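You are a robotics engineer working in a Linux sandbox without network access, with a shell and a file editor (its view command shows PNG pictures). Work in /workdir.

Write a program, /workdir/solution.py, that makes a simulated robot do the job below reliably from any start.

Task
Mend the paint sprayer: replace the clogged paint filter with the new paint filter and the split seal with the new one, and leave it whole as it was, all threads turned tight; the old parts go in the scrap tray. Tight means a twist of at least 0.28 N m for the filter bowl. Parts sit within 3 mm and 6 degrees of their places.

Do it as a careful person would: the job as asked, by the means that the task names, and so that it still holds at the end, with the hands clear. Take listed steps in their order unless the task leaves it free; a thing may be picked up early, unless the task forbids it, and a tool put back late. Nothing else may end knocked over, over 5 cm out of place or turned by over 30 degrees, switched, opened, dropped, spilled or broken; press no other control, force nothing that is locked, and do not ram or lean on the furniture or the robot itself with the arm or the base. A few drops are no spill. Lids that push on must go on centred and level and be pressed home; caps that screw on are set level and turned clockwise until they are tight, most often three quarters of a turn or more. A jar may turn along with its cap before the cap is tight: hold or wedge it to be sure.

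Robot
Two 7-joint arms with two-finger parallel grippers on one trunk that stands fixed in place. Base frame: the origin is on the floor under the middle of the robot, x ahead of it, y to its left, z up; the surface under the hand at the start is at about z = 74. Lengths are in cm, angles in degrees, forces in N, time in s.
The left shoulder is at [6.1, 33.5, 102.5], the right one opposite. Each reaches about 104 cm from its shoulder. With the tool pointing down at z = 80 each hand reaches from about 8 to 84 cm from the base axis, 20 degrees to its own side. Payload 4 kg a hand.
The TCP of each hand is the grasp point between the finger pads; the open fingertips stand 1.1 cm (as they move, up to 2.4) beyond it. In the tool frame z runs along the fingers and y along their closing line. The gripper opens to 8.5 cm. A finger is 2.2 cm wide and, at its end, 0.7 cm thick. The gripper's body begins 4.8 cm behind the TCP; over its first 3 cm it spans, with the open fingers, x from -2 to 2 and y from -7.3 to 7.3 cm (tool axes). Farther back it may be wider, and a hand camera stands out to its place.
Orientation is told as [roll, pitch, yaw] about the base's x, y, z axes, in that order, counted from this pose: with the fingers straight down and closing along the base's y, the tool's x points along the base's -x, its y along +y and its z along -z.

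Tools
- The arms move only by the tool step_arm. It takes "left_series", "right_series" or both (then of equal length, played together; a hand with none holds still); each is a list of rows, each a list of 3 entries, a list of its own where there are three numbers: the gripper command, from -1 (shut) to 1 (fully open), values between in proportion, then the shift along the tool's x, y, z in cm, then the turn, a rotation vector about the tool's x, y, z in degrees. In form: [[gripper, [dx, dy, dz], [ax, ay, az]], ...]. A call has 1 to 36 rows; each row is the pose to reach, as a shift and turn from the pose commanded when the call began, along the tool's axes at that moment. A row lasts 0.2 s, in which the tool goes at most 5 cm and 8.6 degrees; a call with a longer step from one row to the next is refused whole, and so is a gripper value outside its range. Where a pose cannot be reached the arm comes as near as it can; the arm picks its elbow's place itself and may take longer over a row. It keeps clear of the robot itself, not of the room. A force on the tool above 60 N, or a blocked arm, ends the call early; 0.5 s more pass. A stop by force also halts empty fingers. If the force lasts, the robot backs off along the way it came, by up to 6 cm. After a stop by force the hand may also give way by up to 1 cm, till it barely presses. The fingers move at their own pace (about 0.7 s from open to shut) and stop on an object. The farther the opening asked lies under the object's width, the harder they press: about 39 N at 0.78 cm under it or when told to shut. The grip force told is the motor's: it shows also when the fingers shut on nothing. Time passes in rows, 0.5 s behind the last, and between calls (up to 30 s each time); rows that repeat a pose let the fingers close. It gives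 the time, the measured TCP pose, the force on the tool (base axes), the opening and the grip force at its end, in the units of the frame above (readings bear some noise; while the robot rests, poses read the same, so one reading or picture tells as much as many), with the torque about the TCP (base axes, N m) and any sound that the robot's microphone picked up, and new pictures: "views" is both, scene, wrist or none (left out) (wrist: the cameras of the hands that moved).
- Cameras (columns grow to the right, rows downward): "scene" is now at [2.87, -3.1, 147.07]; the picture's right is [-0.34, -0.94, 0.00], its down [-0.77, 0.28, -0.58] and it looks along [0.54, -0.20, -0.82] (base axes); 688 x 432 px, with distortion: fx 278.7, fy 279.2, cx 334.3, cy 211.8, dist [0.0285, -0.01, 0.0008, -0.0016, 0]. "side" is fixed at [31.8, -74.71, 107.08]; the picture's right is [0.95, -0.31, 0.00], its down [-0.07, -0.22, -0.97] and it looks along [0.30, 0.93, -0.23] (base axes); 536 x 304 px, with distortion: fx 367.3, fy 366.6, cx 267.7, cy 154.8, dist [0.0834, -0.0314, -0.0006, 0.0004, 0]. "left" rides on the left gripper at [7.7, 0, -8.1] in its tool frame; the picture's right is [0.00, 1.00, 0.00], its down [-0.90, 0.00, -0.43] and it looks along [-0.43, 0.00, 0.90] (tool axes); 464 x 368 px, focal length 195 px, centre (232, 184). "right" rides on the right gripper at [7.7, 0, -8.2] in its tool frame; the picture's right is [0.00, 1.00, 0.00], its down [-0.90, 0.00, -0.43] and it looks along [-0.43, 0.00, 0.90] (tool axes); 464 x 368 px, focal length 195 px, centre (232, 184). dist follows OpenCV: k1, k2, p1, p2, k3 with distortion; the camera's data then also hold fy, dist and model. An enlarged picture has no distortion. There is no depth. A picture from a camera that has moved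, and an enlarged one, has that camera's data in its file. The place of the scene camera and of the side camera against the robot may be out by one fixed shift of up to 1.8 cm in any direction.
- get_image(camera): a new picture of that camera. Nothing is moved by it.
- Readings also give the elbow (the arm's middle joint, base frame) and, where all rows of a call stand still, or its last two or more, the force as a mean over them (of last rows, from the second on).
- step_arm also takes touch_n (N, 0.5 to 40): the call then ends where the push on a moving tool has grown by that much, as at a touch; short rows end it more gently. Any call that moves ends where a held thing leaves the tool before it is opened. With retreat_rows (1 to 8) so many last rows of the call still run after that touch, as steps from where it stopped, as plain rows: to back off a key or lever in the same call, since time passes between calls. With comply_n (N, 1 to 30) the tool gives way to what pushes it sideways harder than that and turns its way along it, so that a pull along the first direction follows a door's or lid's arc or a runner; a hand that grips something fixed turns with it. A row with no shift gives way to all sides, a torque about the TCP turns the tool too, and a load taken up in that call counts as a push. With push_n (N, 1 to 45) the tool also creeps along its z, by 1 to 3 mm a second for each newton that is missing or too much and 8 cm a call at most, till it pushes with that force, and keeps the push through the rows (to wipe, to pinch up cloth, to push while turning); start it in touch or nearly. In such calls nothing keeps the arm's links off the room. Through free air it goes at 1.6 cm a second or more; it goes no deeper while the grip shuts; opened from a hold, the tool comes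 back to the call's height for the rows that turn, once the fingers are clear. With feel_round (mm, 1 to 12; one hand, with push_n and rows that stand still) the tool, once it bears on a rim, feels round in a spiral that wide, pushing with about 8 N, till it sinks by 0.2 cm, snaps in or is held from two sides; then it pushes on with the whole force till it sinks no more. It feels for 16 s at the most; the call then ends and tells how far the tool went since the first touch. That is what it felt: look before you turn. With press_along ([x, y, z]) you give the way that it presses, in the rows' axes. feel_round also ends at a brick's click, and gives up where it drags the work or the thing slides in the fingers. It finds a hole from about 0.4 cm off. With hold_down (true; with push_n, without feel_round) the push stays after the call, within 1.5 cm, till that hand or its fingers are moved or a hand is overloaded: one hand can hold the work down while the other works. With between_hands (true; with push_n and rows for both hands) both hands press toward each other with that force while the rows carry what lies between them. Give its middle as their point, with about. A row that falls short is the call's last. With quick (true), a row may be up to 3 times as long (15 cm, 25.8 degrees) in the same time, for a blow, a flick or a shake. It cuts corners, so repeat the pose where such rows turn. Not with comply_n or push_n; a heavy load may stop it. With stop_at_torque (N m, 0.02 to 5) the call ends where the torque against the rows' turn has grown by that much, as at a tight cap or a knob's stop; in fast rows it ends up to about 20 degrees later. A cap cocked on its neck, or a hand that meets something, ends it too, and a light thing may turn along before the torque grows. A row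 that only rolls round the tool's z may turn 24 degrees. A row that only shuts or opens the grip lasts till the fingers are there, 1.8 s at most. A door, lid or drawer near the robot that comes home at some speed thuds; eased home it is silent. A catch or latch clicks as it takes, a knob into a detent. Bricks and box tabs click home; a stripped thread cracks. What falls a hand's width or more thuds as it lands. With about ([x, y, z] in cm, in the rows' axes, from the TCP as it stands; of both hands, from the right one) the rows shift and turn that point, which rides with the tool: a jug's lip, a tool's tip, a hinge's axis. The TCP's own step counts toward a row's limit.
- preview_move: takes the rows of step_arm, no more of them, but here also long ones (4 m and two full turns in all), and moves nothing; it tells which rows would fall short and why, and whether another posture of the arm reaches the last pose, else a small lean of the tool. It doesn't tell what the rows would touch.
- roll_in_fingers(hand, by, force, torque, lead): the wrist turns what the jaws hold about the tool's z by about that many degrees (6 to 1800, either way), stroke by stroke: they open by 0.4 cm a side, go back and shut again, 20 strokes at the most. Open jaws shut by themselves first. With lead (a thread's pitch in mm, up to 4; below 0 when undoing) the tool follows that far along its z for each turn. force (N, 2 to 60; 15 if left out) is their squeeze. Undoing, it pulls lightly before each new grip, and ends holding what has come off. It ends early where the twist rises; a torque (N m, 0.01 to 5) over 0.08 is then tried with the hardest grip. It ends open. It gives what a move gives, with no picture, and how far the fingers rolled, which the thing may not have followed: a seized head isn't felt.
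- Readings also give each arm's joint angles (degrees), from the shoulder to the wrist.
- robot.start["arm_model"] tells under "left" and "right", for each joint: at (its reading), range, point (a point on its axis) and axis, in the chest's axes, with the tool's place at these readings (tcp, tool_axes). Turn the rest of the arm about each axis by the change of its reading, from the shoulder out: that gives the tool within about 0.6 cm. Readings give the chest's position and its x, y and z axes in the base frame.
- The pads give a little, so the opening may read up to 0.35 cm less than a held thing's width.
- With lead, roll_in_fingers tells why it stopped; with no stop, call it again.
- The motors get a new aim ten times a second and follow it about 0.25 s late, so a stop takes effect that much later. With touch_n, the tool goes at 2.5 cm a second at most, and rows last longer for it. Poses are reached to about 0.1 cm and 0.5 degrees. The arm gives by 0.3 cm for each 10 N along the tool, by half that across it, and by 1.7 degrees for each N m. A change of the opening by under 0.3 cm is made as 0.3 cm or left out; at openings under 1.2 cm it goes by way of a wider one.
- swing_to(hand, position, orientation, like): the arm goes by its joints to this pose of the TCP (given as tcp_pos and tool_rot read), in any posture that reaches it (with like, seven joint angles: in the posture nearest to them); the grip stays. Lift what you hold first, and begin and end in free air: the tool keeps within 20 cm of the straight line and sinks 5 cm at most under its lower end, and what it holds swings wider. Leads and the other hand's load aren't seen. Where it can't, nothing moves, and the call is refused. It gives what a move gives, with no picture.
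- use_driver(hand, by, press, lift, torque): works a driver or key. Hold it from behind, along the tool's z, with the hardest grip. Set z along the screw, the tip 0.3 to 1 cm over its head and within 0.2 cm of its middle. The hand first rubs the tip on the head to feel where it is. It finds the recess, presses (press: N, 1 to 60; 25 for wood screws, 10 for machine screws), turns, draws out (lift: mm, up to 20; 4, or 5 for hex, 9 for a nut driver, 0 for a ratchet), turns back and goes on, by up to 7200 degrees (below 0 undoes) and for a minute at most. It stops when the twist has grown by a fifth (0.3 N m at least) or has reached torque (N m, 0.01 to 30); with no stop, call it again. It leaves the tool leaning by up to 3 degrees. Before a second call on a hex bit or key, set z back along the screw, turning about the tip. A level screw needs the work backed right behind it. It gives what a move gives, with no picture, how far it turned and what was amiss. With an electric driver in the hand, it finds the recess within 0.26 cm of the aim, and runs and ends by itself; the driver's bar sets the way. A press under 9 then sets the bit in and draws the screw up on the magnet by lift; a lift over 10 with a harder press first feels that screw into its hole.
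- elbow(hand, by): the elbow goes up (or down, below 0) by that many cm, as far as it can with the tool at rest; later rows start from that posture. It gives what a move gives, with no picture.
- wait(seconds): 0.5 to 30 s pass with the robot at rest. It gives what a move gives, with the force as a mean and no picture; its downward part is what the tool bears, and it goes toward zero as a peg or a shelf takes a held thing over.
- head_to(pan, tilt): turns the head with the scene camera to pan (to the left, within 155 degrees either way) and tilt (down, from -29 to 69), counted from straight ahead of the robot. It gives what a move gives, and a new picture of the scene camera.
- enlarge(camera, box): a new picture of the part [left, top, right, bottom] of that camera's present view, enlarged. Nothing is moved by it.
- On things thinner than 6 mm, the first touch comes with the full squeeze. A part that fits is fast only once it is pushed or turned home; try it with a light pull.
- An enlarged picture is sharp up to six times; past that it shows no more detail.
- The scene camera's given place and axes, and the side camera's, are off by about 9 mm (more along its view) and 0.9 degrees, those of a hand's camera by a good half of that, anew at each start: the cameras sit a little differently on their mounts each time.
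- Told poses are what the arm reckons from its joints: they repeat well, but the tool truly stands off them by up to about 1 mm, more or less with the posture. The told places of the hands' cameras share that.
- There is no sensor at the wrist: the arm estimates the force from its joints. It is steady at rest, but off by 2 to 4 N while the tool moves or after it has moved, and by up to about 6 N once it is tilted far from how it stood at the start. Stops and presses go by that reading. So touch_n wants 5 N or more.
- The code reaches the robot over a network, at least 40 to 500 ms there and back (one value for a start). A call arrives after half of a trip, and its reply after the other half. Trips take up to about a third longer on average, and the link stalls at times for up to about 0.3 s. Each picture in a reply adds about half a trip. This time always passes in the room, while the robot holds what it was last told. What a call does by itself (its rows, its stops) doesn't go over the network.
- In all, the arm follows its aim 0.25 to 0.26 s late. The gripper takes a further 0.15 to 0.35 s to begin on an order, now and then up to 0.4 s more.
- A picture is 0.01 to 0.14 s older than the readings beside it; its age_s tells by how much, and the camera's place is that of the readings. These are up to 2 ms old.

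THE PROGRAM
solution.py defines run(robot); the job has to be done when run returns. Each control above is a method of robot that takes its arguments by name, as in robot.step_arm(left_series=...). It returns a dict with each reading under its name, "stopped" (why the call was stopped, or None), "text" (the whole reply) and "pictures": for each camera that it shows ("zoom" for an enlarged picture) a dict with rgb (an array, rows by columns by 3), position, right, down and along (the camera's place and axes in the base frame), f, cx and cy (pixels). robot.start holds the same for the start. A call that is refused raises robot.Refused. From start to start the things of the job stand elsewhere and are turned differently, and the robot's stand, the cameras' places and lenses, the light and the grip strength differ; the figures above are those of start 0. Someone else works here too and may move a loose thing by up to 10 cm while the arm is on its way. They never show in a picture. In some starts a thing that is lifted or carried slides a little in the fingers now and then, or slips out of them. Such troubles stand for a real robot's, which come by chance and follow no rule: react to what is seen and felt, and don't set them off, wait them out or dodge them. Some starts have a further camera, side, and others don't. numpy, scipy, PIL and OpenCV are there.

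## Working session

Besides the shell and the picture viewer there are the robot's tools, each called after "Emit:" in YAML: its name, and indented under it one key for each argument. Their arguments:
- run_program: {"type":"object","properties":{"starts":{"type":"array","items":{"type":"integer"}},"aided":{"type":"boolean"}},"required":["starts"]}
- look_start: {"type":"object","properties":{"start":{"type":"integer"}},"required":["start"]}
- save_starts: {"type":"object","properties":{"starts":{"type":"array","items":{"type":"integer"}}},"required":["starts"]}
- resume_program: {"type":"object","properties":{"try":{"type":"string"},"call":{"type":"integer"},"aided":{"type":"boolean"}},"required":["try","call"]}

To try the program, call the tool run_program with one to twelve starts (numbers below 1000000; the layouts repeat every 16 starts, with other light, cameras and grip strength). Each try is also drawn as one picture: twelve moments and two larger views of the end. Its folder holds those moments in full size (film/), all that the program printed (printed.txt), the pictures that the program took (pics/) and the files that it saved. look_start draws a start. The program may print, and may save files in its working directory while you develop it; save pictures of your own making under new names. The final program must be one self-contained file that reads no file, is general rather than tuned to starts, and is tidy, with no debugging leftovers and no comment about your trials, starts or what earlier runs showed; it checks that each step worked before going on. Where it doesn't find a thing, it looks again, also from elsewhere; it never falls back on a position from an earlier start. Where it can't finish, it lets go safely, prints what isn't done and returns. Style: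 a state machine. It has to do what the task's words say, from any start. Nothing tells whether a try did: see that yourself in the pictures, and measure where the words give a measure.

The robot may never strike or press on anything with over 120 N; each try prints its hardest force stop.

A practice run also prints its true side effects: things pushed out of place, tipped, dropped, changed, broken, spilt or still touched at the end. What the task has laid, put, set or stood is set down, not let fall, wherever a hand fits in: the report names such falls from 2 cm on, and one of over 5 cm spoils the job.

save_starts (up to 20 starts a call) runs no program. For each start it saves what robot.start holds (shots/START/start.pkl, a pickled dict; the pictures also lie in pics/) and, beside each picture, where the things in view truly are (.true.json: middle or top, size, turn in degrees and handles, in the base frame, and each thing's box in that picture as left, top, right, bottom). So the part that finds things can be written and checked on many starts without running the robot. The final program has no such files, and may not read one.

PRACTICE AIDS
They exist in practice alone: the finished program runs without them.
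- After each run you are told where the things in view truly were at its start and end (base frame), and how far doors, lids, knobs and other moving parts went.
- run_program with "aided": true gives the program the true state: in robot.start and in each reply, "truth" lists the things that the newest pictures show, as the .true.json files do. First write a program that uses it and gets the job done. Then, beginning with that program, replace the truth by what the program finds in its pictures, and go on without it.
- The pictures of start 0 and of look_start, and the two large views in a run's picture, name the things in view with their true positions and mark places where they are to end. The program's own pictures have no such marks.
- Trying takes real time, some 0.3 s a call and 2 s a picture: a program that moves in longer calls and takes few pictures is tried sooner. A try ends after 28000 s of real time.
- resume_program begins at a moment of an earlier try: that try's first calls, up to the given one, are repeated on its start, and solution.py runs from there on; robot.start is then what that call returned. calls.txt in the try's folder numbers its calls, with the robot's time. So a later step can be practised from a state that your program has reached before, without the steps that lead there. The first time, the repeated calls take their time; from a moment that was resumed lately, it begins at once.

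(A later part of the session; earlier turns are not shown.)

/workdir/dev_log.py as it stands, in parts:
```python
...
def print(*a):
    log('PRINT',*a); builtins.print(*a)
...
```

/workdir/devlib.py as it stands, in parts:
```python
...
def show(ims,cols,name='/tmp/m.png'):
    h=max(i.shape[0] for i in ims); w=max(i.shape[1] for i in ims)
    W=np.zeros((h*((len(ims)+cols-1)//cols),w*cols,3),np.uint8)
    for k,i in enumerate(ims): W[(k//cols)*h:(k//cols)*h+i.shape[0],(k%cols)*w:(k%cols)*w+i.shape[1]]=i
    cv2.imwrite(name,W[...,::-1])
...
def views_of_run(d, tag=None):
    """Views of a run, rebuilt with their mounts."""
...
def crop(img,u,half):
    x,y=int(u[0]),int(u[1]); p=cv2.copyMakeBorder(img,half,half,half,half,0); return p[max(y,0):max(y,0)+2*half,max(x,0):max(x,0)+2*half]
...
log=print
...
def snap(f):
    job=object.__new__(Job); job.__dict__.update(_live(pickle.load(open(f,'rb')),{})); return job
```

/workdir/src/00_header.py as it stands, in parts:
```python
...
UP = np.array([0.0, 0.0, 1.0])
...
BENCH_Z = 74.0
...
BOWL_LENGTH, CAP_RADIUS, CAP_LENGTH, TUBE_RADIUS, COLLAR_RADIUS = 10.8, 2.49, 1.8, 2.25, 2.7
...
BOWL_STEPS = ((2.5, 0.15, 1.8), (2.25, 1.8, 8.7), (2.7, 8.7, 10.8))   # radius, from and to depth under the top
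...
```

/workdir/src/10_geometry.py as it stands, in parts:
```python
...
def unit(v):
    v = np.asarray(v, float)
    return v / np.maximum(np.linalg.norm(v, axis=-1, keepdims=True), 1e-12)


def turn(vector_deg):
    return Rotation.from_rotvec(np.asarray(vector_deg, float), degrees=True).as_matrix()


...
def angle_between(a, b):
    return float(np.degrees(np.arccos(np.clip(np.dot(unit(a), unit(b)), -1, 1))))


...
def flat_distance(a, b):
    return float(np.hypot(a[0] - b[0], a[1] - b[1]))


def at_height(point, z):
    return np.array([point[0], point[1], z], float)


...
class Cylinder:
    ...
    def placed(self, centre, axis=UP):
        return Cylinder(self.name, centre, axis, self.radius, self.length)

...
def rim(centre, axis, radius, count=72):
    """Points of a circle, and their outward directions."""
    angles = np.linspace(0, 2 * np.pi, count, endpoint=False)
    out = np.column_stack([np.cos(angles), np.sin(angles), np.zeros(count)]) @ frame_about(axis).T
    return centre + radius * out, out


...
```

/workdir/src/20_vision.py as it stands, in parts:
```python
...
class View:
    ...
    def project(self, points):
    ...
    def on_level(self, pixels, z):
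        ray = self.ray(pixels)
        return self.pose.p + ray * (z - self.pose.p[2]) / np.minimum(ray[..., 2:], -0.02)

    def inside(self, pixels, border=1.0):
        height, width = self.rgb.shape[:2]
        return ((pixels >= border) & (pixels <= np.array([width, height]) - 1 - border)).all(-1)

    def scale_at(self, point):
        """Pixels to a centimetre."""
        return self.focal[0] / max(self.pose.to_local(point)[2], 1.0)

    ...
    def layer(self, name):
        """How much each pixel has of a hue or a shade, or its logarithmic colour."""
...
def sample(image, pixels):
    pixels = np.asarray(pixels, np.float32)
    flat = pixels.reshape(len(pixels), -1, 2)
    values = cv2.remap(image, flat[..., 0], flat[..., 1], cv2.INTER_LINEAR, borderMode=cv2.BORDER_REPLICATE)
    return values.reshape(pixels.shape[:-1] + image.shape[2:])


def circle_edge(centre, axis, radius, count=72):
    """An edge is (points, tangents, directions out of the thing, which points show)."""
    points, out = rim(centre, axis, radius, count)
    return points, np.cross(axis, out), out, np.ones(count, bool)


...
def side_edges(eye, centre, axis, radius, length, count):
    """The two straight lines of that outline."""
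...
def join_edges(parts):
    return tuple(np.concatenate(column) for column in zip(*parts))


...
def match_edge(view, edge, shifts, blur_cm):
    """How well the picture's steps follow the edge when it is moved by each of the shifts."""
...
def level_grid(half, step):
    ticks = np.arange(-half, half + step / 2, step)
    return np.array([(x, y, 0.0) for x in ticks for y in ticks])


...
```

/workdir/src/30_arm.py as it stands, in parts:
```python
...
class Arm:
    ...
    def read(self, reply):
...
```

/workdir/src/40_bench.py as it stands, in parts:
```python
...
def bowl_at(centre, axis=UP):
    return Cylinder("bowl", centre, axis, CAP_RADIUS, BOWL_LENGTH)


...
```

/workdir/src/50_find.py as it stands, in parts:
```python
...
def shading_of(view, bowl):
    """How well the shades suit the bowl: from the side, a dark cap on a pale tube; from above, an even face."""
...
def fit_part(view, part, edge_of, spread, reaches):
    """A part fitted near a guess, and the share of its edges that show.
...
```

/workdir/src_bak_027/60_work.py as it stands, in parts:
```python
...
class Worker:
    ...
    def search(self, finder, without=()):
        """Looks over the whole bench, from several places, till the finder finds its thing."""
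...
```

```bash
cd /workdir && grep -H "LOCATED bowl" runs/049_*/log.txt runs/05*/log.txt runs/048_*/log.txt | cut -c1-220; cat t32.py; cat t33.py; cat ed.py
```

```text
runs/049_start0/log.txt:[ 83  309.1  10.3] LOCATED bowl True [61.47 -1.64 76.49] [-0.8 -0.6  0. ] truth ([61.5, -1.7, 76.6], 91)
runs/049_start0/log.txt:[108  367.3  25.7] LOCATED bowl True [61.62 -1.6  76.49] [-0.8  -0.59  0.  ] truth ([61.5, -1.7, 76.6], 91)
runs/049_start0/log.txt:[130  418.4  38.6] LOCATED bowl True [61.59 -1.61 76.49] [-0.8 -0.6  0. ] truth ([61.5, -1.7, 76.6], 91)
runs/049_start0/log.txt:[152  470.5  51.2] LOCATED bowl True [61.57 -1.45 76.49] [-0.79 -0.61  0.  ] truth ([61.5, -1.7, 76.6], 91)
runs/049_start0/log.txt:[172  518.0  63.2] LOCATED bowl True [61.62 -1.62 76.49] [-0.8 -0.6  0. ] truth ([61.5, -1.7, 76.6], 91)
runs/049_start0/log.txt:[192  566.3  76.2] LOCATED bowl True [61.65 -1.6  76.49] [-0.8 -0.6  0. ] truth ([61.5, -1.7, 76.6], 91)
runs/049_start0/log.txt:[212  613.8  88.8] LOCATED bowl True [61.64 -1.6  76.49] [-0.8 -0.6  0. ] truth ([61.5, -1.7, 76.6], 91)
runs/049_start0/log.txt:[232  663.4 102.1] LOCATED bowl True [61.66 -1.61 76.49] [-0.81 -0.59  0.  ] truth ([61.5, -1.7, 76.6], 91)
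runs/049_start0/log.txt:[252  713.3 115.6] LOCATED bowl True [61.7  -1.57 76.49] [-0.8 -0.6  0. ] truth ([61.5, -1.7, 76.6], 91)
runs/049_start0/log.txt:[272  761.5 128.9] LOCATED bowl True [61.53 -1.46 76.49] [-0.79 -0.61  0.  ] truth ([61.5, -1.7, 76.6], 91)
runs/049_start0/log.txt:[291  809.1 142.6] LOCATED bowl True [61.64 -1.6  76.49] [-0.8 -0.6  0. ] truth ([61.5, -1.7, 76.6], 91)
runs/049_start0/log.txt:[311  858.1 155.9] LOCATED bowl True [61.53 -1.45 76.49] [-0.79 -0.61  0.  ] truth ([61.5, -1.7, 76.6], 91)
runs/049_start0/log.txt:[330  902.4 168.7] LOCATED bowl True [61.54 -1.45 76.49] [-0.79 -0.61  0.  ] truth ([61.5, -1.7, 76.6], 91)
runs/049_start1/log.txt:[ 80  297.7  11.8] LOCATED bowl True [68.54  6.12 76.49] [0.11 0.99 0.  ] truth ([68.6, 6.1, 76.6], 91)
runs/049_start1/log.txt:[206  570.0  60.5] LOCATED bowl True [68.35  7.53 79.4 ] [0. 0. 1.] truth ([68.3, 7.5, 79.4], 0)
runs/049_start1/log.txt:[266  698.3  73.6] LOCATED bowl True [68.33  7.49 79.4 ] [0. 0. 1.] truth ([68.3, 7.5, 79.4], 0)
runs/049_start1/log.txt:[299  771.9  85.2] LOCATED bowl True [68.35  7.54 79.4 ] [0. 0. 1.] truth ([68.3, 7.5, 79.4], 0)
runs/049_start1/log.txt:[319  824.0 102.5] LOCATED bowl True [68.35  7.46 79.4 ] [0. 0. 1.] truth ([68.3, 7.5, 79.4], 0)
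runs/049_start1/log.txt:[338  872.0 119.8] LOCATED bowl True [68.46  7.5  79.4 ] [0. 0. 1.] truth ([68.3, 7.5, 79.4], 0)
runs/049_start1/log.txt:[359  926.3 135.9] LOCATED bowl True [68.33  7.49 79.4 ] [0. 0. 1.] truth ([68.3, 7.5, 79.4], 0)
runs/049_start1/log.txt:[378  972.8 151.6] LOCATED bowl True [68.45  7.52 79.4 ] [0. 0. 1.] truth ([68.3, 7.5, 79.4], 0)
runs/049_start11/log.txt:[120  373.1  42.4] LOCATED bowl False   truth ([62.7, 15.2, 78.9], 62)
runs/049_start2/log.txt:[ 94  308.6  19.2] LOCATED bowl True [60.57 36.19 76.49] [-1.    0.09  0.  ] truth ([60.4, 36.4, 76.6], 91)
runs/049_start2/log.txt:[196  516.1  43.5] LOCATED bowl True [ 73.72 -20.73  79.4 ] [0. 0. 1.] truth ([73.8, -20.8, 79.4], 0)
runs/049_start2/log.txt:[248  618.5  56.7] LOCATED bowl True [ 73.77 -20.75  79.4 ] [0. 0. 1.] truth ([73.8, -20.8, 79.4], 0)
runs/049_start2/log.txt:[283  687.2  67.7] LOCATED bowl True [ 73.76 -20.76  79.4 ] [0. 0. 1.] truth ([73.8, -20.8, 79.4], 0)
runs/049_start2/log.txt:[371  865.8  83.1] LOCATED bowl True [ 73.78 -20.75  79.4 ] [0. 0. 1.] truth ([73.8, -20.8, 79.4], 0)
runs/049_start3/log.txt:[ 81  290.5  10.7] LOCATED bowl True [74.49  2.03 76.49] [0.99 0.14 0.  ] truth ([74.5, 2.1, 76.6], 91)
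runs/049_start3/log.txt:[108  345.9  24.6] LOCATED bowl True [74.36  1.88 76.49] [0.99 0.14 0.  ] truth ([74.5, 2.1, 76.6], 91)
runs/049_start3/log.txt:[128  387.1  33.6] LOCATED bowl True [74.36  1.86 76.49] [0.99 0.14 0.  ] truth ([74.5, 2.1, 76.6], 91)
runs/049_start3/log.txt:[148  427.6  43.7] LOCATED bowl True [74.42  1.85 76.49] [0.99 0.15 0.  ] truth ([74.5, 2.1, 76.6], 91)
runs/049_start3/log.txt:[168  469.6  57.6] LOCATED bowl True [74.45  1.87 76.49] [0.99 0.14 0.  ] truth ([74.5, 2.1, 76.6], 91)
runs/049_start3/log.txt:[188  510.4  69.3] LOCATED bowl True [74.19  1.84 76.49] [0.99 0.14 0.  ] truth ([74.5, 2.1, 76.6], 91)
runs/049_start3/log.txt:[208  550.6  79.3] LOCATED bowl True [74.34  1.89 76.49] [0.99 0.14 0.  ] truth ([74.5, 2.1, 76.6], 91)
runs/049_start3/log.txt:[228  589.8  90.2] LOCATED bowl True [74.37  1.86 76.49] [0.99 0.14 0.  ] truth ([74.5, 2.1, 76.6], 91)
runs/049_start3/log.txt:[248  630.1 100.2] LOCATED bowl True [74.33  1.89 76.49] [0.99 0.14 0.  ] truth ([74.5, 2.1, 76.6], 91)
runs/049_start3/log.txt:[268  669.8 110.7] LOCATED bowl True [74.42  1.88 76.49] [0.99 0.15 0.  ] truth ([74.5, 2.1, 76.6], 91)
runs/049_start3/log.txt:[291  717.4 123.1] LOCATED bowl True [74.34  1.99 76.49] [0.99 0.15 0.  ] truth ([74.5, 2.1, 76.6], 91)
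runs/049_start3/log.txt:[310  756.5 136.1] LOCATED bowl True [74.49  1.87 76.49] [0.99 0.14 0.  ] truth ([74.5, 2.1, 76.6], 91)
runs/049_start3/log.txt:[330  796.1 147.5] LOCATED bowl True [74.29  1.96 76.49] [0.99 0.15 0.  ] truth ([74.5, 2.1, 76.6], 91)
runs/049_start4/log.txt:[ 82  304.2  14.3] LOCATED bowl True [71.19  1.83 76.49] [ 0.98 -0.2   0.  ] truth ([71.2, 2.0, 76.6], 92)
runs/049_start4/log.txt:[149  439.2  32.1] LOCATED bowl True [48.87 20.26 79.4 ] [0. 0. 1.] truth ([48.8, 20.3, 79.4], 0)
runs/049_start4/log.txt:[177  502.7  45.2] LOCATED bowl True [48.79 20.23 79.4 ] [0. 0. 1.] truth ([48.8, 20.3, 79.4], 0)
runs/049_start4/log.txt:[234  610.9  58.7] LOCATED bowl True [48.81 20.26 79.4 ] [0. 0. 1.] truth ([48.8, 20.3, 79.4], 0)
runs/049_start4/log.txt:[294  724.1  72.6] LOCATED bowl True [48.86 20.26 79.4 ] [0. 0. 1.] truth ([48.8, 20.3, 79.4], 0)
runs/049_start4/log.txt:[352  842.5  88.4] LOCATED bowl True [48.9  20.23 79.4 ] [0. 0. 1.] truth ([48.8, 20.3, 79.4], 0)
runs/049_start4/log.txt:[453 1062.4 125.4] LOCATED bowl False   truth ([23.0, 18.5, 2.6], 91)
runs/049_start6/log.txt:[ 81  282.0   9.9] LOCATED bowl True [69.27  5.63 76.49] [-0.99  0.15  0.  ] truth ([69.3, 5.6, 76.6], 91)
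runs/049_start6/log.txt:[100  318.3  19.6] LOCATED bowl True [69.25  5.61 76.49] [-0.99  0.15  0.  ] truth ([69.3, 5.6, 76.6], 91)
runs/049_start6/log.txt:[119  356.1  30.3] LOCATED bowl True [69.26  5.62 76.49] [-0.99  0.15  0.  ] truth ([69.3, 5.6, 76.6], 91)
runs/049_start6/log.txt:[138  393.9  40.6] LOCATED bowl True [69.3   5.6  76.49] [-0.99  0.15  0.  ] truth ([69.3, 5.6, 76.6], 91)
runs/049_start6/log.txt:[157  430.8  51.1] LOCATED bowl True [69.26  5.62 76.49] [-0.99  0.15  0.  ] truth ([69.3, 5.6, 76.6], 91)
runs/049_start6/log.txt:[176  468.9  62.4] LOCATED bowl True [69.25  5.61 76.49] [-0.99  0.15  0.  ] truth ([69.3, 5.6, 76.6], 91)
runs/049_start6/log.txt:[195  505.8  73.0] LOCATED bowl True [69.24  5.61 76.49] [-0.99  0.15  0.  ] truth ([69.3, 5.6, 76.6], 91)
runs/049_start6/log.txt:[214  542.5  83.9] LOCATED bowl True [69.25  5.61 76.49] [-0.99  0.15  0.  ] truth ([69.3, 5.6, 76.6], 91)
runs/049_start6/log.txt:[235  585.3  93.9] LOCATED bowl True [69.32  5.64 76.49] [-0.99  0.15  0.  ] truth ([69.3, 5.6, 76.6], 91)
runs/049_start6/log.txt:[254  622.5 104.4] LOCATED bowl True [69.22  5.63 76.49] [-0.99  0.15  0.  ] truth ([69.3, 5.6, 76.6], 91)
runs/049_start6/log.txt:[275  666.0 114.7] LOCATED bowl True [69.27  5.6  76.49] [-0.99  0.15  0.  ] truth ([69.3, 5.6, 76.6], 91)
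runs/049_start6/log.txt:[296  709.4 124.8] LOCATED bowl True [69.3   5.62 76.49] [-0.99  0.15  0.  ] truth ([69.3, 5.6, 76.6], 91)
runs/049_start6/log.txt:[317  754.0 135.7] LOCATED bowl True [69.23  5.59 76.49] [-0.99  0.15  0.  ] truth ([69.3, 5.6, 76.6], 91)
runs/049_start7/log.txt:[ 81  301.2  12.4] LOCATED bowl True [79.31 30.67 76.49] [-0.17 -0.98  0.  ] truth ([79.2, 30.6, 76.6], 91)
runs/049_start7/log.txt:[187  529.5  66.6] LOCATED bowl True [49.01 44.12 79.4 ] [0. 0. 1.] truth ([49.0, 44.0, 79.4], 0)
runs/049_start7/log.txt:[222  600.5  76.8] LOCATED bowl True [49.01 44.13 79.4 ] [0. 0. 1.] truth ([49.0, 44.0, 79.4], 0)
runs/049_start7/log.txt:[245  652.5  91.5] LOCATED bowl True [48.99 44.1  79.4 ] [0. 0. 1.] truth ([49.0, 44.0, 79.4], 0)
runs/049_start7/log.txt:[303  768.7 104.2] LOCATED bowl True [49.   44.13 79.4 ] [0. 0. 1.] truth ([49.0, 44.0, 79.4], 0)
runs/049_start7/log.txt:[377  907.1 123.2] LOCATED bowl True [49.   44.11 79.4 ] [0. 0. 1.] truth ([49.0, 44.0, 79.4], 0)
runs/049_start7/log.txt:[450 1047.0 135.0] LOCATED bowl True [55.22 46.94 76.49] [0.83 0.56 0.  ] truth ([49.0, 44.0, 79.4], 0)
runs/049_start8/log.txt:[121  370.9  33.8] LOCATED bowl False   truth ([88.1, 10.7, 79.3], 132)
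runs/049_start9/log.txt:[104  349.9  26.9] LOCATED bowl False   truth ([61.9, 15.9, 91.9], 0)
runs/050_start0/log.txt:[ 85  316.3  11.7] LOCATED bowl True [75.11  8.26 76.49] [0.95 0.32 0.  ] truth ([75.1, 8.2, 76.6], 91)
runs/050_start1/log.txt:[ 94  331.6  20.9] LOCATED bowl True [86.99 -0.86 76.49] [-0.21  0.98  0.  ] truth ([87.0, -0.8, 76.6], 91)
runs/050_start11/log.txt:[ 80  280.7  11.2] LOCATED bowl True [65.1   7.9  76.49] [-0.27 -0.96  0.  ] truth ([65.0, 7.8, 76.6], 91)
runs/050_start2/log.txt:[ 79  285.0  11.5] LOCATED bowl True [62.11 38.83 76.49] [-0.95 -0.33  0.  ] truth ([62.2, 38.8, 76.6], 92)
runs/050_start3/log.txt:[ 81  301.4  11.6] LOCATED bowl True [74.46 -7.36 76.49] [ 0.99 -0.14  0.  ] truth ([74.6, -7.2, 76.6], 91)
runs/050_start4/log.txt:[ 83  294.1  12.4] LOCATED bowl True [70.15  8.   76.49] [ 1.   -0.02  0.  ] truth ([70.2, 8.0, 76.6], 91)
runs/050_start6/log.txt:[ 77  283.5  10.4] LOCATED bowl True [78.6   2.08 76.49] [0.37 0.93 0.  ] truth ([78.6, 2.2, 76.6], 91)
runs/050_start7/log.txt:[ 83  298.5  12.1] LOCATED bowl True [81.12 14.5  76.49] [-0.77  0.64  0.  ] truth ([81.1, 14.4, 76.6], 91)
runs/050_start8/log.txt:[ 78  280.3  10.1] LOCATED bowl True [68.58 -0.02 76.49] [-1.   -0.07  0.  ] truth ([68.5, -0.1, 76.6], 91)
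runs/050_start9/log.txt:[ 78  284.1  14.3] LOCATED bowl True [58.83  4.97 85.27] [0. 0. 1.] truth ([59.0, 5.0, 85.4], 0)
runs/050_start9/log.txt:[135  404.6  33.0] LOCATED bowl False   truth ([61.5, 16.1, 91.9], 0)
exec(open('t30.py').read().split("j=snap(")[0])
import re
def first(d,state):
    return sorted(glob.glob(f'runs/{d}/snap*_{state}.pkl'),key=lambda f:int(f.split('snap_')[1].split('_')[0]))[0]
CASES=[]
for d in sorted(glob.glob('runs/049_*')+glob.glob('runs/050_*')):
    L=open(d+'/log.txt').read(); m=re.search(r'DROPPED bowl.*?LOCATED bowl (\w+) (\[.*?\])? ?(\[.*?\])?',L,re.S)
    if m[1]!='True': continue
    c,a=[np.array(x.strip('[]').split(),float) for x in (m[2],m[3])]
    CASES.append((d[5:],first(d[5:],'take_off_bowl'),c,a))
def judge(f,c,a):
    j=snap(f); b=j.bench; p=b.parts['bowl']=bowl_at(c,a); t0=time.time()
    for k in list(b.parts):
        if k!='bowl' and p.distance(b.parts[k].surface(.7)).min()<-.3: del b.parts[k]
    T=j.rest_places(p,True); task=j.arms,p,SPARE_GRIPS['bowl'],T,(HOVER,HOVER)
    g=j.planner.best_grip(*task)
    if g: 
        cost,pose,t=j.planner.best_pose(g[0],g[1],T,HOVER)
        return F(g),'depth',round(g[1].end(1)@g[1].axis,1),'stand' if t.axis[2]>.5 else 'lay','risk',round(j.planner.risk([g[2]],body_of(width_of(g[1])+FINGER_ROOM),['bowl'])),round(time.time()-t0)
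    return 'NONE',[o for o in b.loose_parts() if o!='bowl' and Planner(b.without(o)).best_grip(*task)],round(time.time()-t0)
if __name__=='__main__':
  for d,f,c,a in CASES: print(d,c,a,*judge(f,c,a))
exec(open('t32.py').read().split("CASES=[]")[0])
def why(j,name,grips):
    b=j.bench; p=b.parts[name]; print(name,p.centre,p.axis,{k:v.centre.round(1).tolist() for k,v in b.parts.items()},'tray',b.tray.p)
    for c,*g in grips:
        res=[]
        for arm in j.arms:
          for e in ([p,p.placed(p.centre,-p.axis)] if 'filter' in name and p.axis[2]<.5 else [p]):
            load=load_for(p,*g); w=width_of(load)
            ok=[q for _,q in holding_poses(load,e) if arm.strain(q)+arm.strain(q.shifted(UP*HOVER))<np.inf]
            hand=np.concatenate([body_of(w),body_of(w+FINGER_ROOM)])
            for q in ok:
                pts=np.concatenate([q.to_world(hand),q.shifted(way_out(q)*2).to_world(hand)])
                res.append(min((round(float(so.distance(pts).min()),2),so.name,arm.side) for so in b.solids([name])))
        print('  ',g,len(res),sorted(res)[::-1][:3])
if __name__=='__main__':
    why(snap(first('049_start1','bring_out').replace('bring_out','bring_out') if 0 else sorted(glob.glob('runs/049_start1/snap*bring_out*'),key=lambda f:int(f.split('snap_')[1].split('_')[0]))[1]),'new seal',SPARE_GRIPS['seal'])
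    for f in sorted(glob.glob('runs/049_start7/snap*bring_out*')+glob.glob('runs/049_start4/snap*bring_out*')):
        j=snap(f); print(f,j.handled)
def sub(f,a,b):
    f='/workdir/'+f; s=open(f).read(); assert s.count(a)==1,(f,a[:60],s.count(a)); open(f,'w').write(s.replace(a,b))
def between(f,a,b,new):
    """replace from the start of a up to (not including) b"""
    f='/workdir/'+f; s=open(f).read(); assert s.count(a)==1,(f,a,s.count(a)); i=s.index(a); j=len(s) if b is None else s.index(b,i+len(a)); open(f,'w').write(s[:i]+new+s[j:])
```

```bash
cd /workdir && cat > t34.py <<'E'
from devlib import *
ims=[]
for d in ('049_start11','049_start8','049_start9','050_start9'):
    vs=[v for v in views_of_run('runs/'+d) if 'locate' in v.r['tag']]
    t=vs[-1].truth['filter bowl']; print(d,t,[v.r['n'] for v in vs])
    c=np.array(t['centre'])
    vs=[v for v in vs if v.inside(v.project(c),20) and np.allclose(v.truth['filter bowl']['centre'],c,atol=.5)]
    for v in vs[:5]:
        s=v.scale_at(c); ims.append(cv2.resize(crop(v.rgb,v.project(c),int(11*s)),(280,280),interpolation=cv2.INTER_CUBIC))
    while len(ims)%5: ims.append(np.zeros((280,280,3),np.uint8))
show(ims,5)
E
python t34.py; tail -5 runs/051_start0/log.txt | cut -c1-250; tail -5 runs/052_start8/log.txt | cut -c1-250
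```

```text
049_start11 {'name': 'filter bowl', 'centre': [62.7, 15.2, 78.9], 'size': [5.4, 5.4, 10.8], 'yaw': -111.0, 'tilt': 62, 'foot_top_z': [73.0, 84.8]} [39, 49, 51, 77, 79, 83, 85, 91, 93, 97, 99, 104, 106, 110, 112, 117, 120, 124, 126, 128, 130, 132]
049_start8 {'name': 'filter bowl', 'centre': [88.1, 10.7, 79.3], 'size': [5.4, 5.4, 10.8], 'yaw': -76.0, 'tilt': 132, 'foot_top_z': [73.0, 85.5]} [39, 49, 51, 80, 82, 86, 88, 92, 94, 98, 100, 104, 107, 118, 121, 125, 127, 129, 131, 133]
049_start9 {'name': 'filter bowl', 'centre': [61.9, 15.9, 91.9], 'size': [5.4, 5.4, 10.8], 'yaw': -39.0, 'tilt': 0, 'foot_top_z': [86.5, 97.3]} [39, 50, 52, 78, 80, 90, 92, 102, 104, 107, 109, 111, 113, 115]
050_start9 {'name': 'filter bowl', 'centre': [61.5, 16.1, 91.9], 'size': [5.4, 5.4, 10.8], 'yaw': -49.0, 'tilt': 0, 'foot_top_z': [86.5, 97.3]} [39, 50, 52, 76, 78, 81, 83, 85, 113, 115, 133, 135]
[214  569.4  10.3] see bowl [69.63  5.14 79.38] [-0. -0.  1.] 0.84 2 truth ([69.7, 5.1, 79.4], 0)
[214  569.4  10.4] GRIP bowl left slant 0 centre [0.   0.   4.83] at [69.63  5.14 84.23] lean [0. 0.] hd 75 posture [ 2.8 82.2 77.7 10.1] risk 0.0 part [69.63  5.14 79.4 ] truth ([69.7, 5.1, 79.4], 0)
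[217  576.8  10.5] see bowl [69.63  5.09 79.44] [-0. -0.  1.] 0.73 1 truth ([69.7, 5.1, 79.4], 0)
[234  605.7  10.6] PRINT drop 7 0.6 ([67.3, 8.5, 77.0], 86) 
[234  605.7  10.6] PRINT Not done: the bowl is not on; the bowl is not tight.
[227  518.2  11.0] see bowl [68.56  6.36 79.33] [-0.   -0.01  1.  ] 0.81 2 truth ([68.4, 6.3, 79.4], 0)
[227  518.2  11.0] GRIP bowl left slant 0 centre [0.   0.   4.83] at [68.52  6.36 84.23] lean [0. 0.] hd 60 posture [ 4.2 78.2 92.5 10.2] risk 0.0 part [68.52  6.36 79.4 ] truth ([68.4, 6.3, 79.4], 0)
[230  525.2  11.2] see bowl [68.49  6.31 79.37] [-0. -0.  1.] 0.68 1 truth ([68.4, 6.3, 79.4], 0)
[245  546.5  11.2] PRINT drop 7 0.6 ([68.6, 9.6, 80.0], 32) 
[245  546.5  11.2] PRINT Not done: the bowl is not on; the bowl is not tight.
```

View /tmp/m.png

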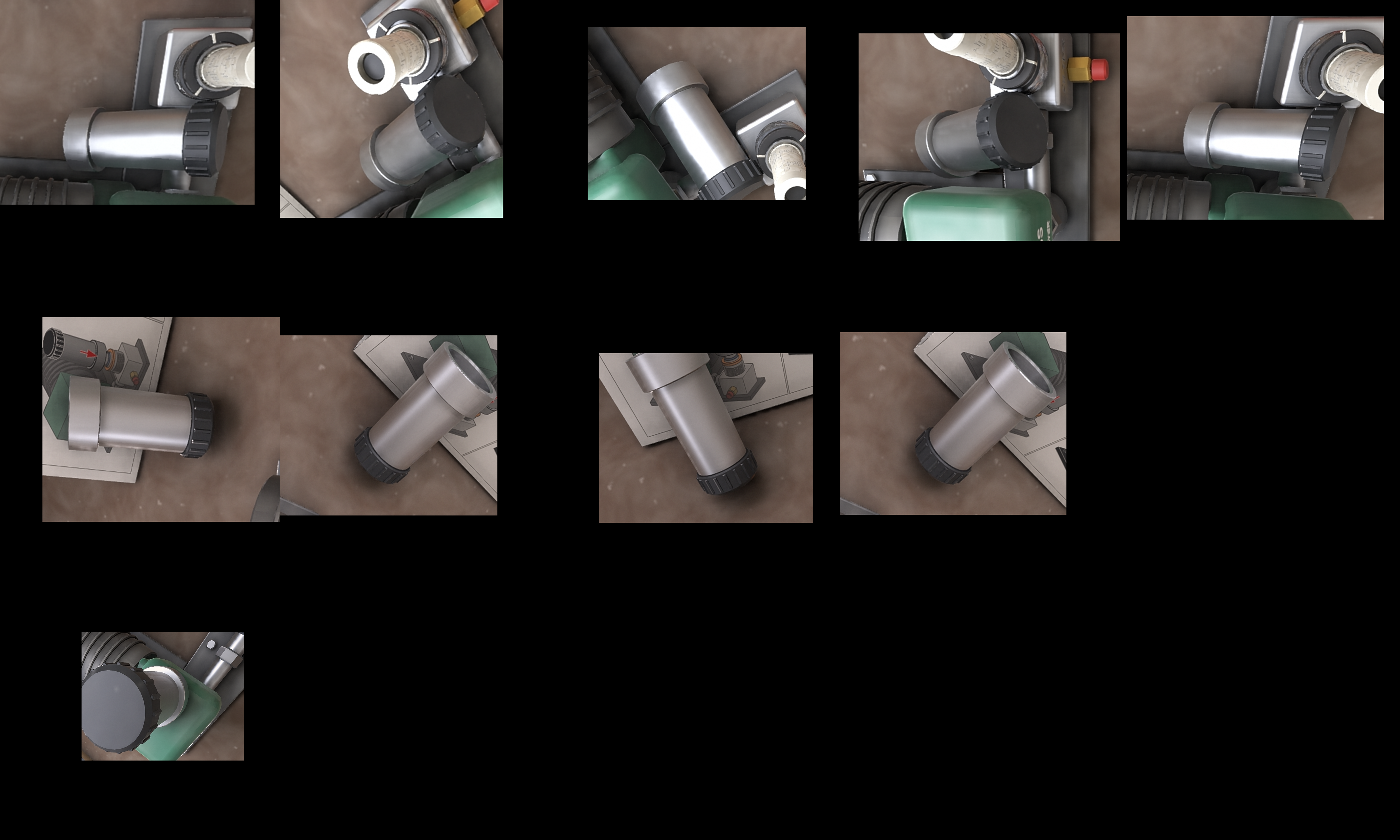

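```bash
cd /workdir && cat > t35.py <<'E'
from devlib import *
import re
def first(d,state):
    return sorted(glob.glob(f'{d}/snap*_{state}.pkl'),key=lambda f:int(f.split('snap_')[1].split('_')[0]))[0]
def cases():
    out=[]
    for d in sorted(glob.glob('runs/049_*')+glob.glob('runs/050_*')):
        L=open(d+'/log.txt').read(); n0=int(re.search(r'\[\s*(\d+)[^\n]*DROPPED bowl',L)[1])
        ends=[int(m[1]) for m in re.finditer(r'\[\s*(\d+)[^\n]*LOCATED bowl',L)]
        n1=ends[1] if d.endswith('050_start9') else ends[0]
        if d.endswith('050_start9'): n0=112
        vs=[v for v in views_of_run(d) if n0<v.r['n']<=n1 and 'locate' in v.r['tag']]
        t=vs[-1].truth['filter bowl']; j=snap(first(d,'take_off_bowl')); del j.bench.parts['bowl']
        for v in vs:
            h,w=v.rgb.shape[:2]; v.aim=v.on_level(np.array([w/2,h/2]),BENCH_Z+2); v.span=11.0 if v.focal[0]>200 else 22.
        out.append((d,j,vs,np.array(t['centre']),t['tilt']))
    return out
if __name__=='__main__':
    C=cases(); pickle.dump([(d,[(v.r['n'],v.focal[0]) for v in vs]) for d,j,vs,c,t in C],open('/tmp/c.pkl','wb'))
    for d,j,vs,c,t in C: print(d,c,t,[(v.r['n'],round(v.focal[0]),round(flat_distance(v.aim,c)),bool(v.inside(v.project(c),20))) for v in vs])
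E
python t35.py; nproc
```

```text
runs/049_start0 [61.5 -1.7 76.6] 91 [(81, 455, 9, True), (83, 684, 8, True)]
runs/049_start1 [68.6  6.1 76.6] 91 [(76, 566, 9, True), (78, 789, 1, True), (80, 781, 1, True)]
runs/049_start11 [62.7 15.2 78.9] 62 [(77, 466, 7, True), (79, 570, 7, True), (83, 772, 2, True), (85, 647, 1, True), (91, 599, 1, True), (93, 711, 1, True), (97, 704, 9, False), (99, 789, 10, False), (104, 653, 29, False), (106, 816, 30, False), (110, 807, 2, True), (112, 772, 1, True), (117, 845, 29, False), (120, 781, 30, False)]
runs/049_start2 [60.4 36.4 76.6] 91 [(80, 528, 14, False), (82, 566, 14, False), (92, 845, 9, False), (94, 845, 10, False)]
runs/049_start3 [74.5  2.1 76.6] 91 [(79, 466, 9, True), (81, 798, 1, True)]
runs/049_start4 [71.2  2.  76.6] 92 [(76, 594, 8, False), (78, 641, 9, True), (82, 647, 1, True)]
runs/049_start6 [69.3  5.6 76.6] 91 [(79, 460, 5, True), (81, 711, 1, True)]
runs/049_start7 [79.2 30.6 76.6] 91 [(75, 460, 18, False), (77, 665, 19, False), (81, 741, 1, True)]
runs/049_start8 [88.1 10.7 79.3] 132 [(80, 460, 21, False), (82, 566, 22, False), (86, 711, 1, True), (88, 807, 2, True), (92, 636, 29, False), (94, 835, 27, False), (98, 772, 0, True), (100, 789, 1, True), (104, 741, 33, False), (107, 741, 35, False), (118, 789, 40, False), (121, 741, 41, False)]
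runs/049_start9 [61.9 15.9 91.9] 0 [(78, 489, 7, False), (80, 570, 5, False), (90, 609, 24, False), (92, 845, 25, False), (102, 798, 23, False), (104, 789, 23, False)]
runs/050_start0 [75.1  8.2 76.6] 91 [(83, 460, 8, True), (85, 798, 1, True)]
runs/050_start1 [87.  -0.8 76.6] 91 [(79, 594, 28, False), (82, 553, 27, False), (88, 741, 35, False), (90, 855, 33, False), (94, 807, 1, True)]
runs/050_start11 [65.   7.8 76.6] 91 [(78, 464, 4, True), (80, 855, 1, True)]
runs/050_start2 [62.2 38.8 76.6] 92 [(77, 532, 9, True), (79, 726, 1, True)]
runs/050_start3 [74.6 -7.2 76.6] 91 [(79, 458, 10, True), (81, 641, 1, True)]
runs/050_start4 [70.2  8.  76.6] 91 [(81, 460, 5, True), (83, 718, 1, True)]
runs/050_start6 [78.6  2.2 76.6] 91 [(75, 460, 11, True), (77, 718, 1, True)]
runs/050_start7 [81.1 14.4 76.6] 91 [(77, 464, 21, False), (79, 665, 22, False), (83, 697, 1, True)]
runs/050_start8 [68.5 -0.1 76.6] 91 [(76, 464, 5, True), (78, 704, 1, True)]
runs/050_start9 [61.5 16.1 91.9] 0 [(113, 492, 5, False), (115, 584, 3, True), (133, 798, 23, False), (135, 798, 23, False)]
2
```

```bash
cd /workdir && sed -i "s/and 'locate' in v.r\['tag'\]\]/and ('locate' in v.r['tag'] or 'overviews' in v.r['tag'])]/" t35.py && cat > t36.py <<'E'
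exec(open('t35.py').read().split("if __name__")[0])
def outline(eye,bowl):
    parts=[]
    for radius,start,end in BOWL_STEPS:
        middle=bowl.end(1)-bowl.axis*(start+end)/2
        parts.append(side_edges(eye,middle,bowl.axis,radius,end-start,int(2*(end-start))))
        for sign in (1,-1) if radius>TUBE_RADIUS else ():
            points,tangents,out,_=circle_edge(middle+sign*bowl.axis*(end-start)/2,bowl.axis,radius,28)
            sight=unit(eye-points)
            parts.append((points,tangents,out+sign*bowl.axis,(np.sum(sight*out,1)>0.1)|(sign*sight@bowl.axis>0.15)))
    points,tangents,out,shown=join_edges(parts)
    sight=unit(eye-points); rise=sight@bowl.axis+1e-9; depth=(bowl.end(1)-points)@bowl.axis
    for radius,start,end in BOWL_STEPS:
        for level in (start,end):
            way=(depth-level)/rise
            off=points+way[:,None]*sight-(bowl.end(1)-level*bowl.axis)
            shown=shown&~((way>0.2)&(np.linalg.norm(off,axis=1)<radius-0.05))
    return points,tangents,out,shown
def resting(place,axis):
    level=np.hypot(*axis[:2])
    hang=max(radius*level+(depth-BOWL_LENGTH/2)*axis[2] for radius,*ends in BOWL_STEPS for depth in ends)
    return bowl_at(place+UP*hang,axis)
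def axes(step):
    for tilt in range(0,181,step):
        n=max(int(round(360*np.sin(np.radians(tilt))/step)),1)
        for k in range(n): yield turn(UP*360*k/n)@turn([0,tilt,0])@UP
def search(view,near,half,step=15,grid=0.6,blur=0.25,keep=12):
    shifts=level_grid(half,grid); found=[]
    dark=cv2.GaussianBlur(view.layer('dark'),(0,0),blur*view.scale_at(near))
    for axis in axes(step):
        bowl=resting(near,axis)
        sc=match_edge(view,outline(view.pose.p,bowl),shifts,blur)
        for k in np.argsort(-sc)[:1]: found.append((sc[k],bowl.placed(bowl.centre+shifts[k],axis)))
    found.sort(key=lambda f:-f[0])
    return found[:keep]
if __name__=='__main__':
  for d,j,vs,c,t in cases():
    for v in [v for v in vs if v.inside(v.project(c),20) and np.abs(v.aim-c)[:2].max()<v.span][:2]:
        t0=time.time(); F=search(v,at_height(v.aim,BENCH_Z),v.span,keep=200)
        good=[k for k,(s,b) in enumerate(F) if np.linalg.norm(b.centre-c)<1.5 and abs(angle_between(b.axis,UP)-t)<20]
        print(d,v.r['n'],round(v.focal[0]),t,'rank',good[:3],[round(F[k][0],2) for k in good[:1]],'top',round(F[0][0],2),F[0][1].centre,F[0][1].axis,round(time.time()-t0,1),flush=True)
E
timeout 570 python t36.py
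```

```text
runs/049_start0 81 455 91 rank [129, 165] [np.float64(0.28)] top 0.44 [61.05  4.01 79.91] [0.13 0.22 0.97] 4.8
runs/049_start0 83 684 91 rank [53, 62, 121] [np.float64(0.34)] top 0.49 [64.63 -4.6  80.03] [0.   0.5  0.87] 4.8
runs/049_start1 76 566 91 rank [93, 102] [np.float64(0.4)] top 0.57 [58.96  5.21 79.72] [ 0.26  0.   -0.97] 4.6
runs/049_start1 78 789 91 rank [4, 7, 15] [np.float64(0.42)] top 0.48 [60.84  5.24 79.91] [-0.26  0.    0.97] 4.9
runs/049_start11 77 466 62 rank [12, 16, 26] [np.float64(0.4)] top 0.49 [62.57 14.96 79.91] [0.26 0.   0.97] 4.7
runs/049_start11 79 570 62 rank [5, 24, 67] [np.float64(0.42)] top 0.49 [59.53  9.67 79.91] [-0.26  0.    0.97] 4.8
runs/049_start2 84 195 91 rank [52, 81, 98] [np.float64(0.42)] top 0.56 [57.16 39.83 79.8 ] [-0.25  0.43 -0.87] 14.7
runs/049_start3 79 466 91 rank [65, 84, 148] [np.float64(0.35)] top 0.48 [59.94 -0.76 79.25] [ 0.  0. -1.] 4.6
runs/049_start3 81 798 91 rank [38, 149, 156] [np.float64(0.37)] top 0.49 [73.2   1.14 79.73] [-0.7  -0.13  0.71] 4.7
runs/049_start4 78 641 92 rank [] [] top 0.5 [59.49  6.55 79.25] [ 0.  0. -1.] 4.7
runs/049_start4 82 647 92 rank [17, 25, 54] [np.float64(0.44)] top 0.5 [68.28 -0.46 79.91] [-0.26  0.    0.97] 4.7
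runs/049_start6 79 460 91 rank [1, 2, 3] [np.float64(0.48)] top 0.48 [60.7  5.3 79.4] [0. 0. 1.] 4.4
runs/049_start6 81 711 91 rank [11, 29, 120] [np.float64(0.4)] top 0.51 [68.28  4.68 79.48] [ 0.71  0.   -0.71] 4.8
runs/049_start7 79 195 91 rank [12, 14, 19] [np.float64(0.47)] top 0.52 [93.02 53.24 79.48] [ 0.32  0.63 -0.71] 15.1
runs/049_start7 81 741 91 rank [5, 8, 17] [np.float64(0.42)] top 0.56 [77.19 25.66 79.91] [-0.13 -0.22  0.97] 5.0
runs/049_start8 84 195 132 rank [40, 79, 96] [np.float64(0.42)] top 0.58 [92.98 32.83 79.73] [-0.43 -0.56  0.71] 15.6
runs/049_start8 86 711 132 rank [6, 7, 21] [np.float64(0.41)] top 0.49 [82.7  10.84 79.91] [-0.26  0.    0.97] 5.4
runs/049_start9 82 195 0 rank [] [] top 0.6 [59.27  5.95 79.91] [ 0.13 -0.22  0.97] 16.9
runs/049_start9 88 195 0 rank [] [] top 0.5 [58.6   4.17 79.72] [ 0.13 -0.22 -0.97] 16.5
runs/050_start0 83 460 91 rank [11, 48, 54] [np.float64(0.43)] top 0.51 [76.02  8.09 79.91] [-0.13 -0.22  0.97] 5.3
runs/050_start0 85 798 91 rank [8, 18, 31] [np.float64(0.41)] top 0.48 [74.02  9.21 79.48] [ 0.71  0.   -0.71] 5.4
runs/050_start1 92 195 91 rank [3, 10, 14] [np.float64(0.52)] top 0.53 [84.82  1.22 79.72] [ 0.13  0.22 -0.97] 16.3
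runs/050_start1 94 807 91 rank [4, 5, 7] [np.float64(0.45)] top 0.49 [83.69  1.07 80.03] [-0.43 -0.25  0.87] 5.5
runs/050_start11 78 464 91 rank [4, 21, 27] [np.float64(0.43)] top 0.47 [65.63 10.67 79.4 ] [0. 0. 1.] 5.3
runs/050_start11 80 855 91 rank [2, 4, 18] [np.float64(0.45)] top 0.49 [65.7   6.33 79.48] [-0.43 -0.56 -0.71] 5.5
runs/050_start2 77 532 92 rank [15, 17, 24] [np.float64(0.38)] top 0.58 [61.74 38.34 79.91] [0.26 0.   0.97] 5.5bash: 11342 Killed                     timeout 570 python t36.py
```

```bash
cd /workdir && cat > t37.py <<'E'
exec(open('t36.py').read().split("if __name__")[0])
def shades(view,bowl,shifts):
    top=bowl.end(1); sight=unit(view.pose.p-bowl.centre)
    out=rim(top,bowl.axis,1.0,18)[1]; out=out[np.argsort(-out@sight)[:5]]
    cap,tube=(sample(view.layer('dark'),view.project(shifts[:,None,None]+np.array([top-depth*bowl.axis+radius*out for depth in depths])))
        for radius,depths in ((CAP_RADIUS,(0.9,)),(TUBE_RADIUS,(3.4,4.5,5.6,6.7))))
    return 1.5*np.median(cap.min(1)-tube.max(1)-tube.std(1),axis=1)
def search(view,near,half,step=15,grid=0.5,blur=0.25,keep=12):
    shifts=level_grid(half,grid); found=[]
    for axis in axes(step):
        bowl=resting(near,axis)
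        ok=np.abs(unit(view.pose.p-bowl.centre-shifts)@axis)<0.8
        S=shifts[ok]
        if not len(S): continue
        sh=shades(view,bowl,S); S,sh=S[sh>0.3],sh[sh>0.3]
        if not len(S): continue
        sc=match_edge(view,outline(view.pose.p-S.mean(0),bowl),S,blur)+0.1*np.minimum(sh,1)
        for k in np.argsort(-sc)[:1]: found.append((sc[k],bowl.placed(bowl.centre+S[k],axis)))
    found.sort(key=lambda f:-f[0])
    return found[:keep]
def refine(view,b):
    for spread,reaches in (([1,1,0.3,10,10],(0.9,0.6)),([.6,.6,.3,8,8],(0.4,0.2,0.1,0.05))):
        b,share=fit_part(view,b,outline,spread,reaches)
    return b,share
if __name__=='__main__':
  for d,j,vs,c,t in cases():
    for v in [v for v in vs if v.inside(v.project(c),20) and np.abs(v.aim-c)[:2].max()<v.span][:3]:
        t0=time.time(); F=search(v,at_height(v.aim,BENCH_Z),v.span,keep=200)
        good=[k for k,(s,b) in enumerate(F) if np.linalg.norm(b.centre-c)<1.5 and abs(angle_between(b.axis,UP)-t)<20]
        t1=time.time(); R=sorted([refine(v,b) for s,b in F[:8]],key=lambda r:-r[1])
        print(d[5:],v.r['n'],round(v.focal[0]),t,'rank',good[:3],'best',*([round(R[0][1],2),round(shading_of(v,R[0][0]),2),R[0][0].centre-c,round(angle_between(R[0][0].axis,UP))] if R else []),round(t1-t0,1),round(time.time()-t1,1),flush=True); v.layers={}
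E
timeout 570 python t37.py
```

```text
Traceback (most recent call last):
  File "/workdir/t37.py", line 1, in <module>
    exec(open('t36.py').read().split("if __name__")[0])
    ~~~~^^^^^^^^^^^^^^^^^^^^^^^^^^^^^^^^^^^^^^^^^^^^^^^
  File "<string>", line 1
    exec(open('t35.py').read().split("
                                     ^
SyntaxError: unterminated string literal (detected at line 1)
```

```bash
cd /workdir && sed -i '1s/.*/from t35 import */' t36.py && sed -i '1s/.*/from t36 import */' t37.py && timeout 570 python t37.py
```

```text
049_start0 81 455 91 rank [6, 9, 25] best 0.73 1.1 [-0.01  0.12 -0.04] 91 1.2 1.3
049_start0 83 684 91 rank [9, 19, 30] best 0.46 -0.94 [ 6.44 -4.66 -0.09] 97 1.1 1.3
049_start1 76 566 91 rank [13, 35, 72] best 0.5 1.14 [-0.46 -0.39  0.79] 102 1.2 1.4
049_start1 78 789 91 rank [0, 1, 3] best 0.57 1.39 [ 0.24  0.01 -0.53] 90 1.3 1.5
049_start1 80 781 91 rank [0, 1, 3] best 0.73 1.04 [-0.05  0.04 -0.08] 89 1.4 1.5
049_start11 77 466 62 rank [1, 2, 7] best 0.49 0.88 [ 0.23 -0.54 -2.19] 79 1.5 1.5
049_start11 79 570 62 rank [2, 16, 24] best 0.64 0.9 [ 0.04 -0.1  -0.05] 61 1.4 1.4
049_start11 81 195 62 rank [1, 9, 40] best 0.73 0.77 [ 0.    0.02 -0.66] 64 4.1 1.5
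049_start2 84 195 91 rank [0, 6, 18] best 0.73 0.81 [-0.3   0.53 -0.04] 83 4.2 1.5
049_start3 79 466 91 rank [11, 14, 22] best 0.39 0.68 [-1.8  -0.97  3.36] 157 1.2 1.5
049_start3 81 798 91 rank [9, 13, 14] best 0.45 -1.63 [0.62 0.22 1.15] 71 1.4 1.5
049_start4 78 641 92 rank [] best 0.48 0.96 [-1.26 -0.87  1.24] 108 1.5 1.6
049_start4 82 647 92 rank [12, 21, 57] best 0.47 0.91 [-1.3  -1.04  2.18] 119 1.6 1.4
049_start6 79 460 91 rank [0, 3, 4] best 0.76 1.16 [-0.12  0.04 -0.35] 88 1.4 1.5
049_start6 81 711 91 rank [1, 2, 11] best 0.6 1.19 [-0.06  0.02 -0.05] 91 1.5 1.6
049_start7 79 195 91 rank [0, 1, 6] best 0.76 0.71 [-0.04  0.64  0.97] 109 4.0 1.5
049_start7 81 741 91 rank [0, 35, 125] best 0.69 0.88 [0.08 0.02 0.01] 90 1.6 1.5
049_start8 84 195 132 rank [3, 4, 5] best 0.77 0.61 [ 0.47  0.19 -0.39] 129 3.9 1.5
049_start8 86 711 132 rank [0, 1, 2] best 0.7 1.24 [ 0.33 -0.03 -0.38] 132 1.3 1.3
049_start8 88 807 132 rank [0, 1, 3] best 0.69 0.98 [ 0.11 -0.11 -0.49] 132 1.4 1.4
049_start9 82 195 0 rank [] best 0.69 -0.28 [ -2.13  -7.58 -12.52] 137 3.9 1.5
049_start9 88 195 0 rank [] best 0.79 -0.18 [  6.56 -20.7  -13.07] 58 3.9 1.5
050_start0 83 460 91 rank [5, 6, 8] best 0.61 0.92 [-0.26 -0.03  0.41] 96 1.2 1.4
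050_start0 85 798 91 rank [2, 3, 19] best 0.77 1.18 [ 0.07  0.06 -0.29] 91 1.7 1.5
050_start1 92 195 91 rank [0, 1, 2] best 0.77 1.07 [ 0.04 -0.02  0.05] 92 4.3 1.4
050_start1 94 807 91 rank [0, 2, 3] best 0.63 1.17 [-0.1   0.03  0.15] 92 1.5 1.5
050_start11 78 464 91 rank [0, 5, 6] best 0.58 1.08 [ 0.13  0.24 -0.17] 96 1.3 1.4
050_start11 80 855 91 rank [0, 6, 8] best 0.62 0.96 [ 0.09  0.07 -0.14] 92 1.4 1.4
050_start2 77 532 92 rank [0, 1, 2] best 0.72 1.03 [-0.08 -0.16  0.68] 87 1.2 1.4
050_start2 79 726 92 rank [0, 1, 2] best 0.68 1.08 [-0.06 -0.08  0.12] 91 1.4 1.4
050_start3 79 458 91 rank [9, 16, 39] best 0.46 0.94 [-1.63 -0.72  2.84] 132 1.3 1.4
050_start3 81 641 91 rank [13, 15, 64] best 0.35 -1.26 [-2.95 -0.71  2.66] 135 1.3 1.4
050_start4 81 460 91 rank [2, 8, 14] best 0.73 1.05 [-0.04 -0.01 -0.27] 91 1.2 1.4
050_start4 83 718 91 rank [1, 13, 39] best 0.5 1.14 [ 0.19 -0.03 -0.41] 91 1.7 1.4
050_start6 75 460 91 rank [1, 8, 12] best 0.69 1.05 [ 0.04 -0.03 -0.26] 91 1.3 1.4
050_start6 77 718 91 rank [2, 4, 21] best 0.64 0.96 [-0.05 -0.12 -0.02] 94 1.5 1.6
050_start7 81 195 91 rank [1, 2, 3] best 0.77 0.92 [0.01 0.12 0.05] 90 4.2 1.4
050_start7 83 697 91 rank [1, 4, 5] best 0.69 1.13 [-0.04  0.1   0.01] 90 1.6 1.4
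050_start8 76 464 91 rank [0, 1, 4] best 0.79 1.2 [ 0.08  0.06 -0.43] 90 1.4 1.4
050_start8 78 704 91 rank [1, 10, 14] best 0.58 1.15 [0.02 0.08 0.01] 89 1.5 1.4
050_start9 115 584 0 rank [] best 0.28 -0.43 [  1.31   4.89 -12.48] 63 1.4 1.4
050_start9 117 195 0 rank [] best 0.56 0.68 [ -4.4   14.1  -12.41] 120 4.0 1.6
050_start9 123 195 0 rank [] best 0.73 -0.13 [  7.15 -20.97 -13.05] 57 4.0 1.9
```

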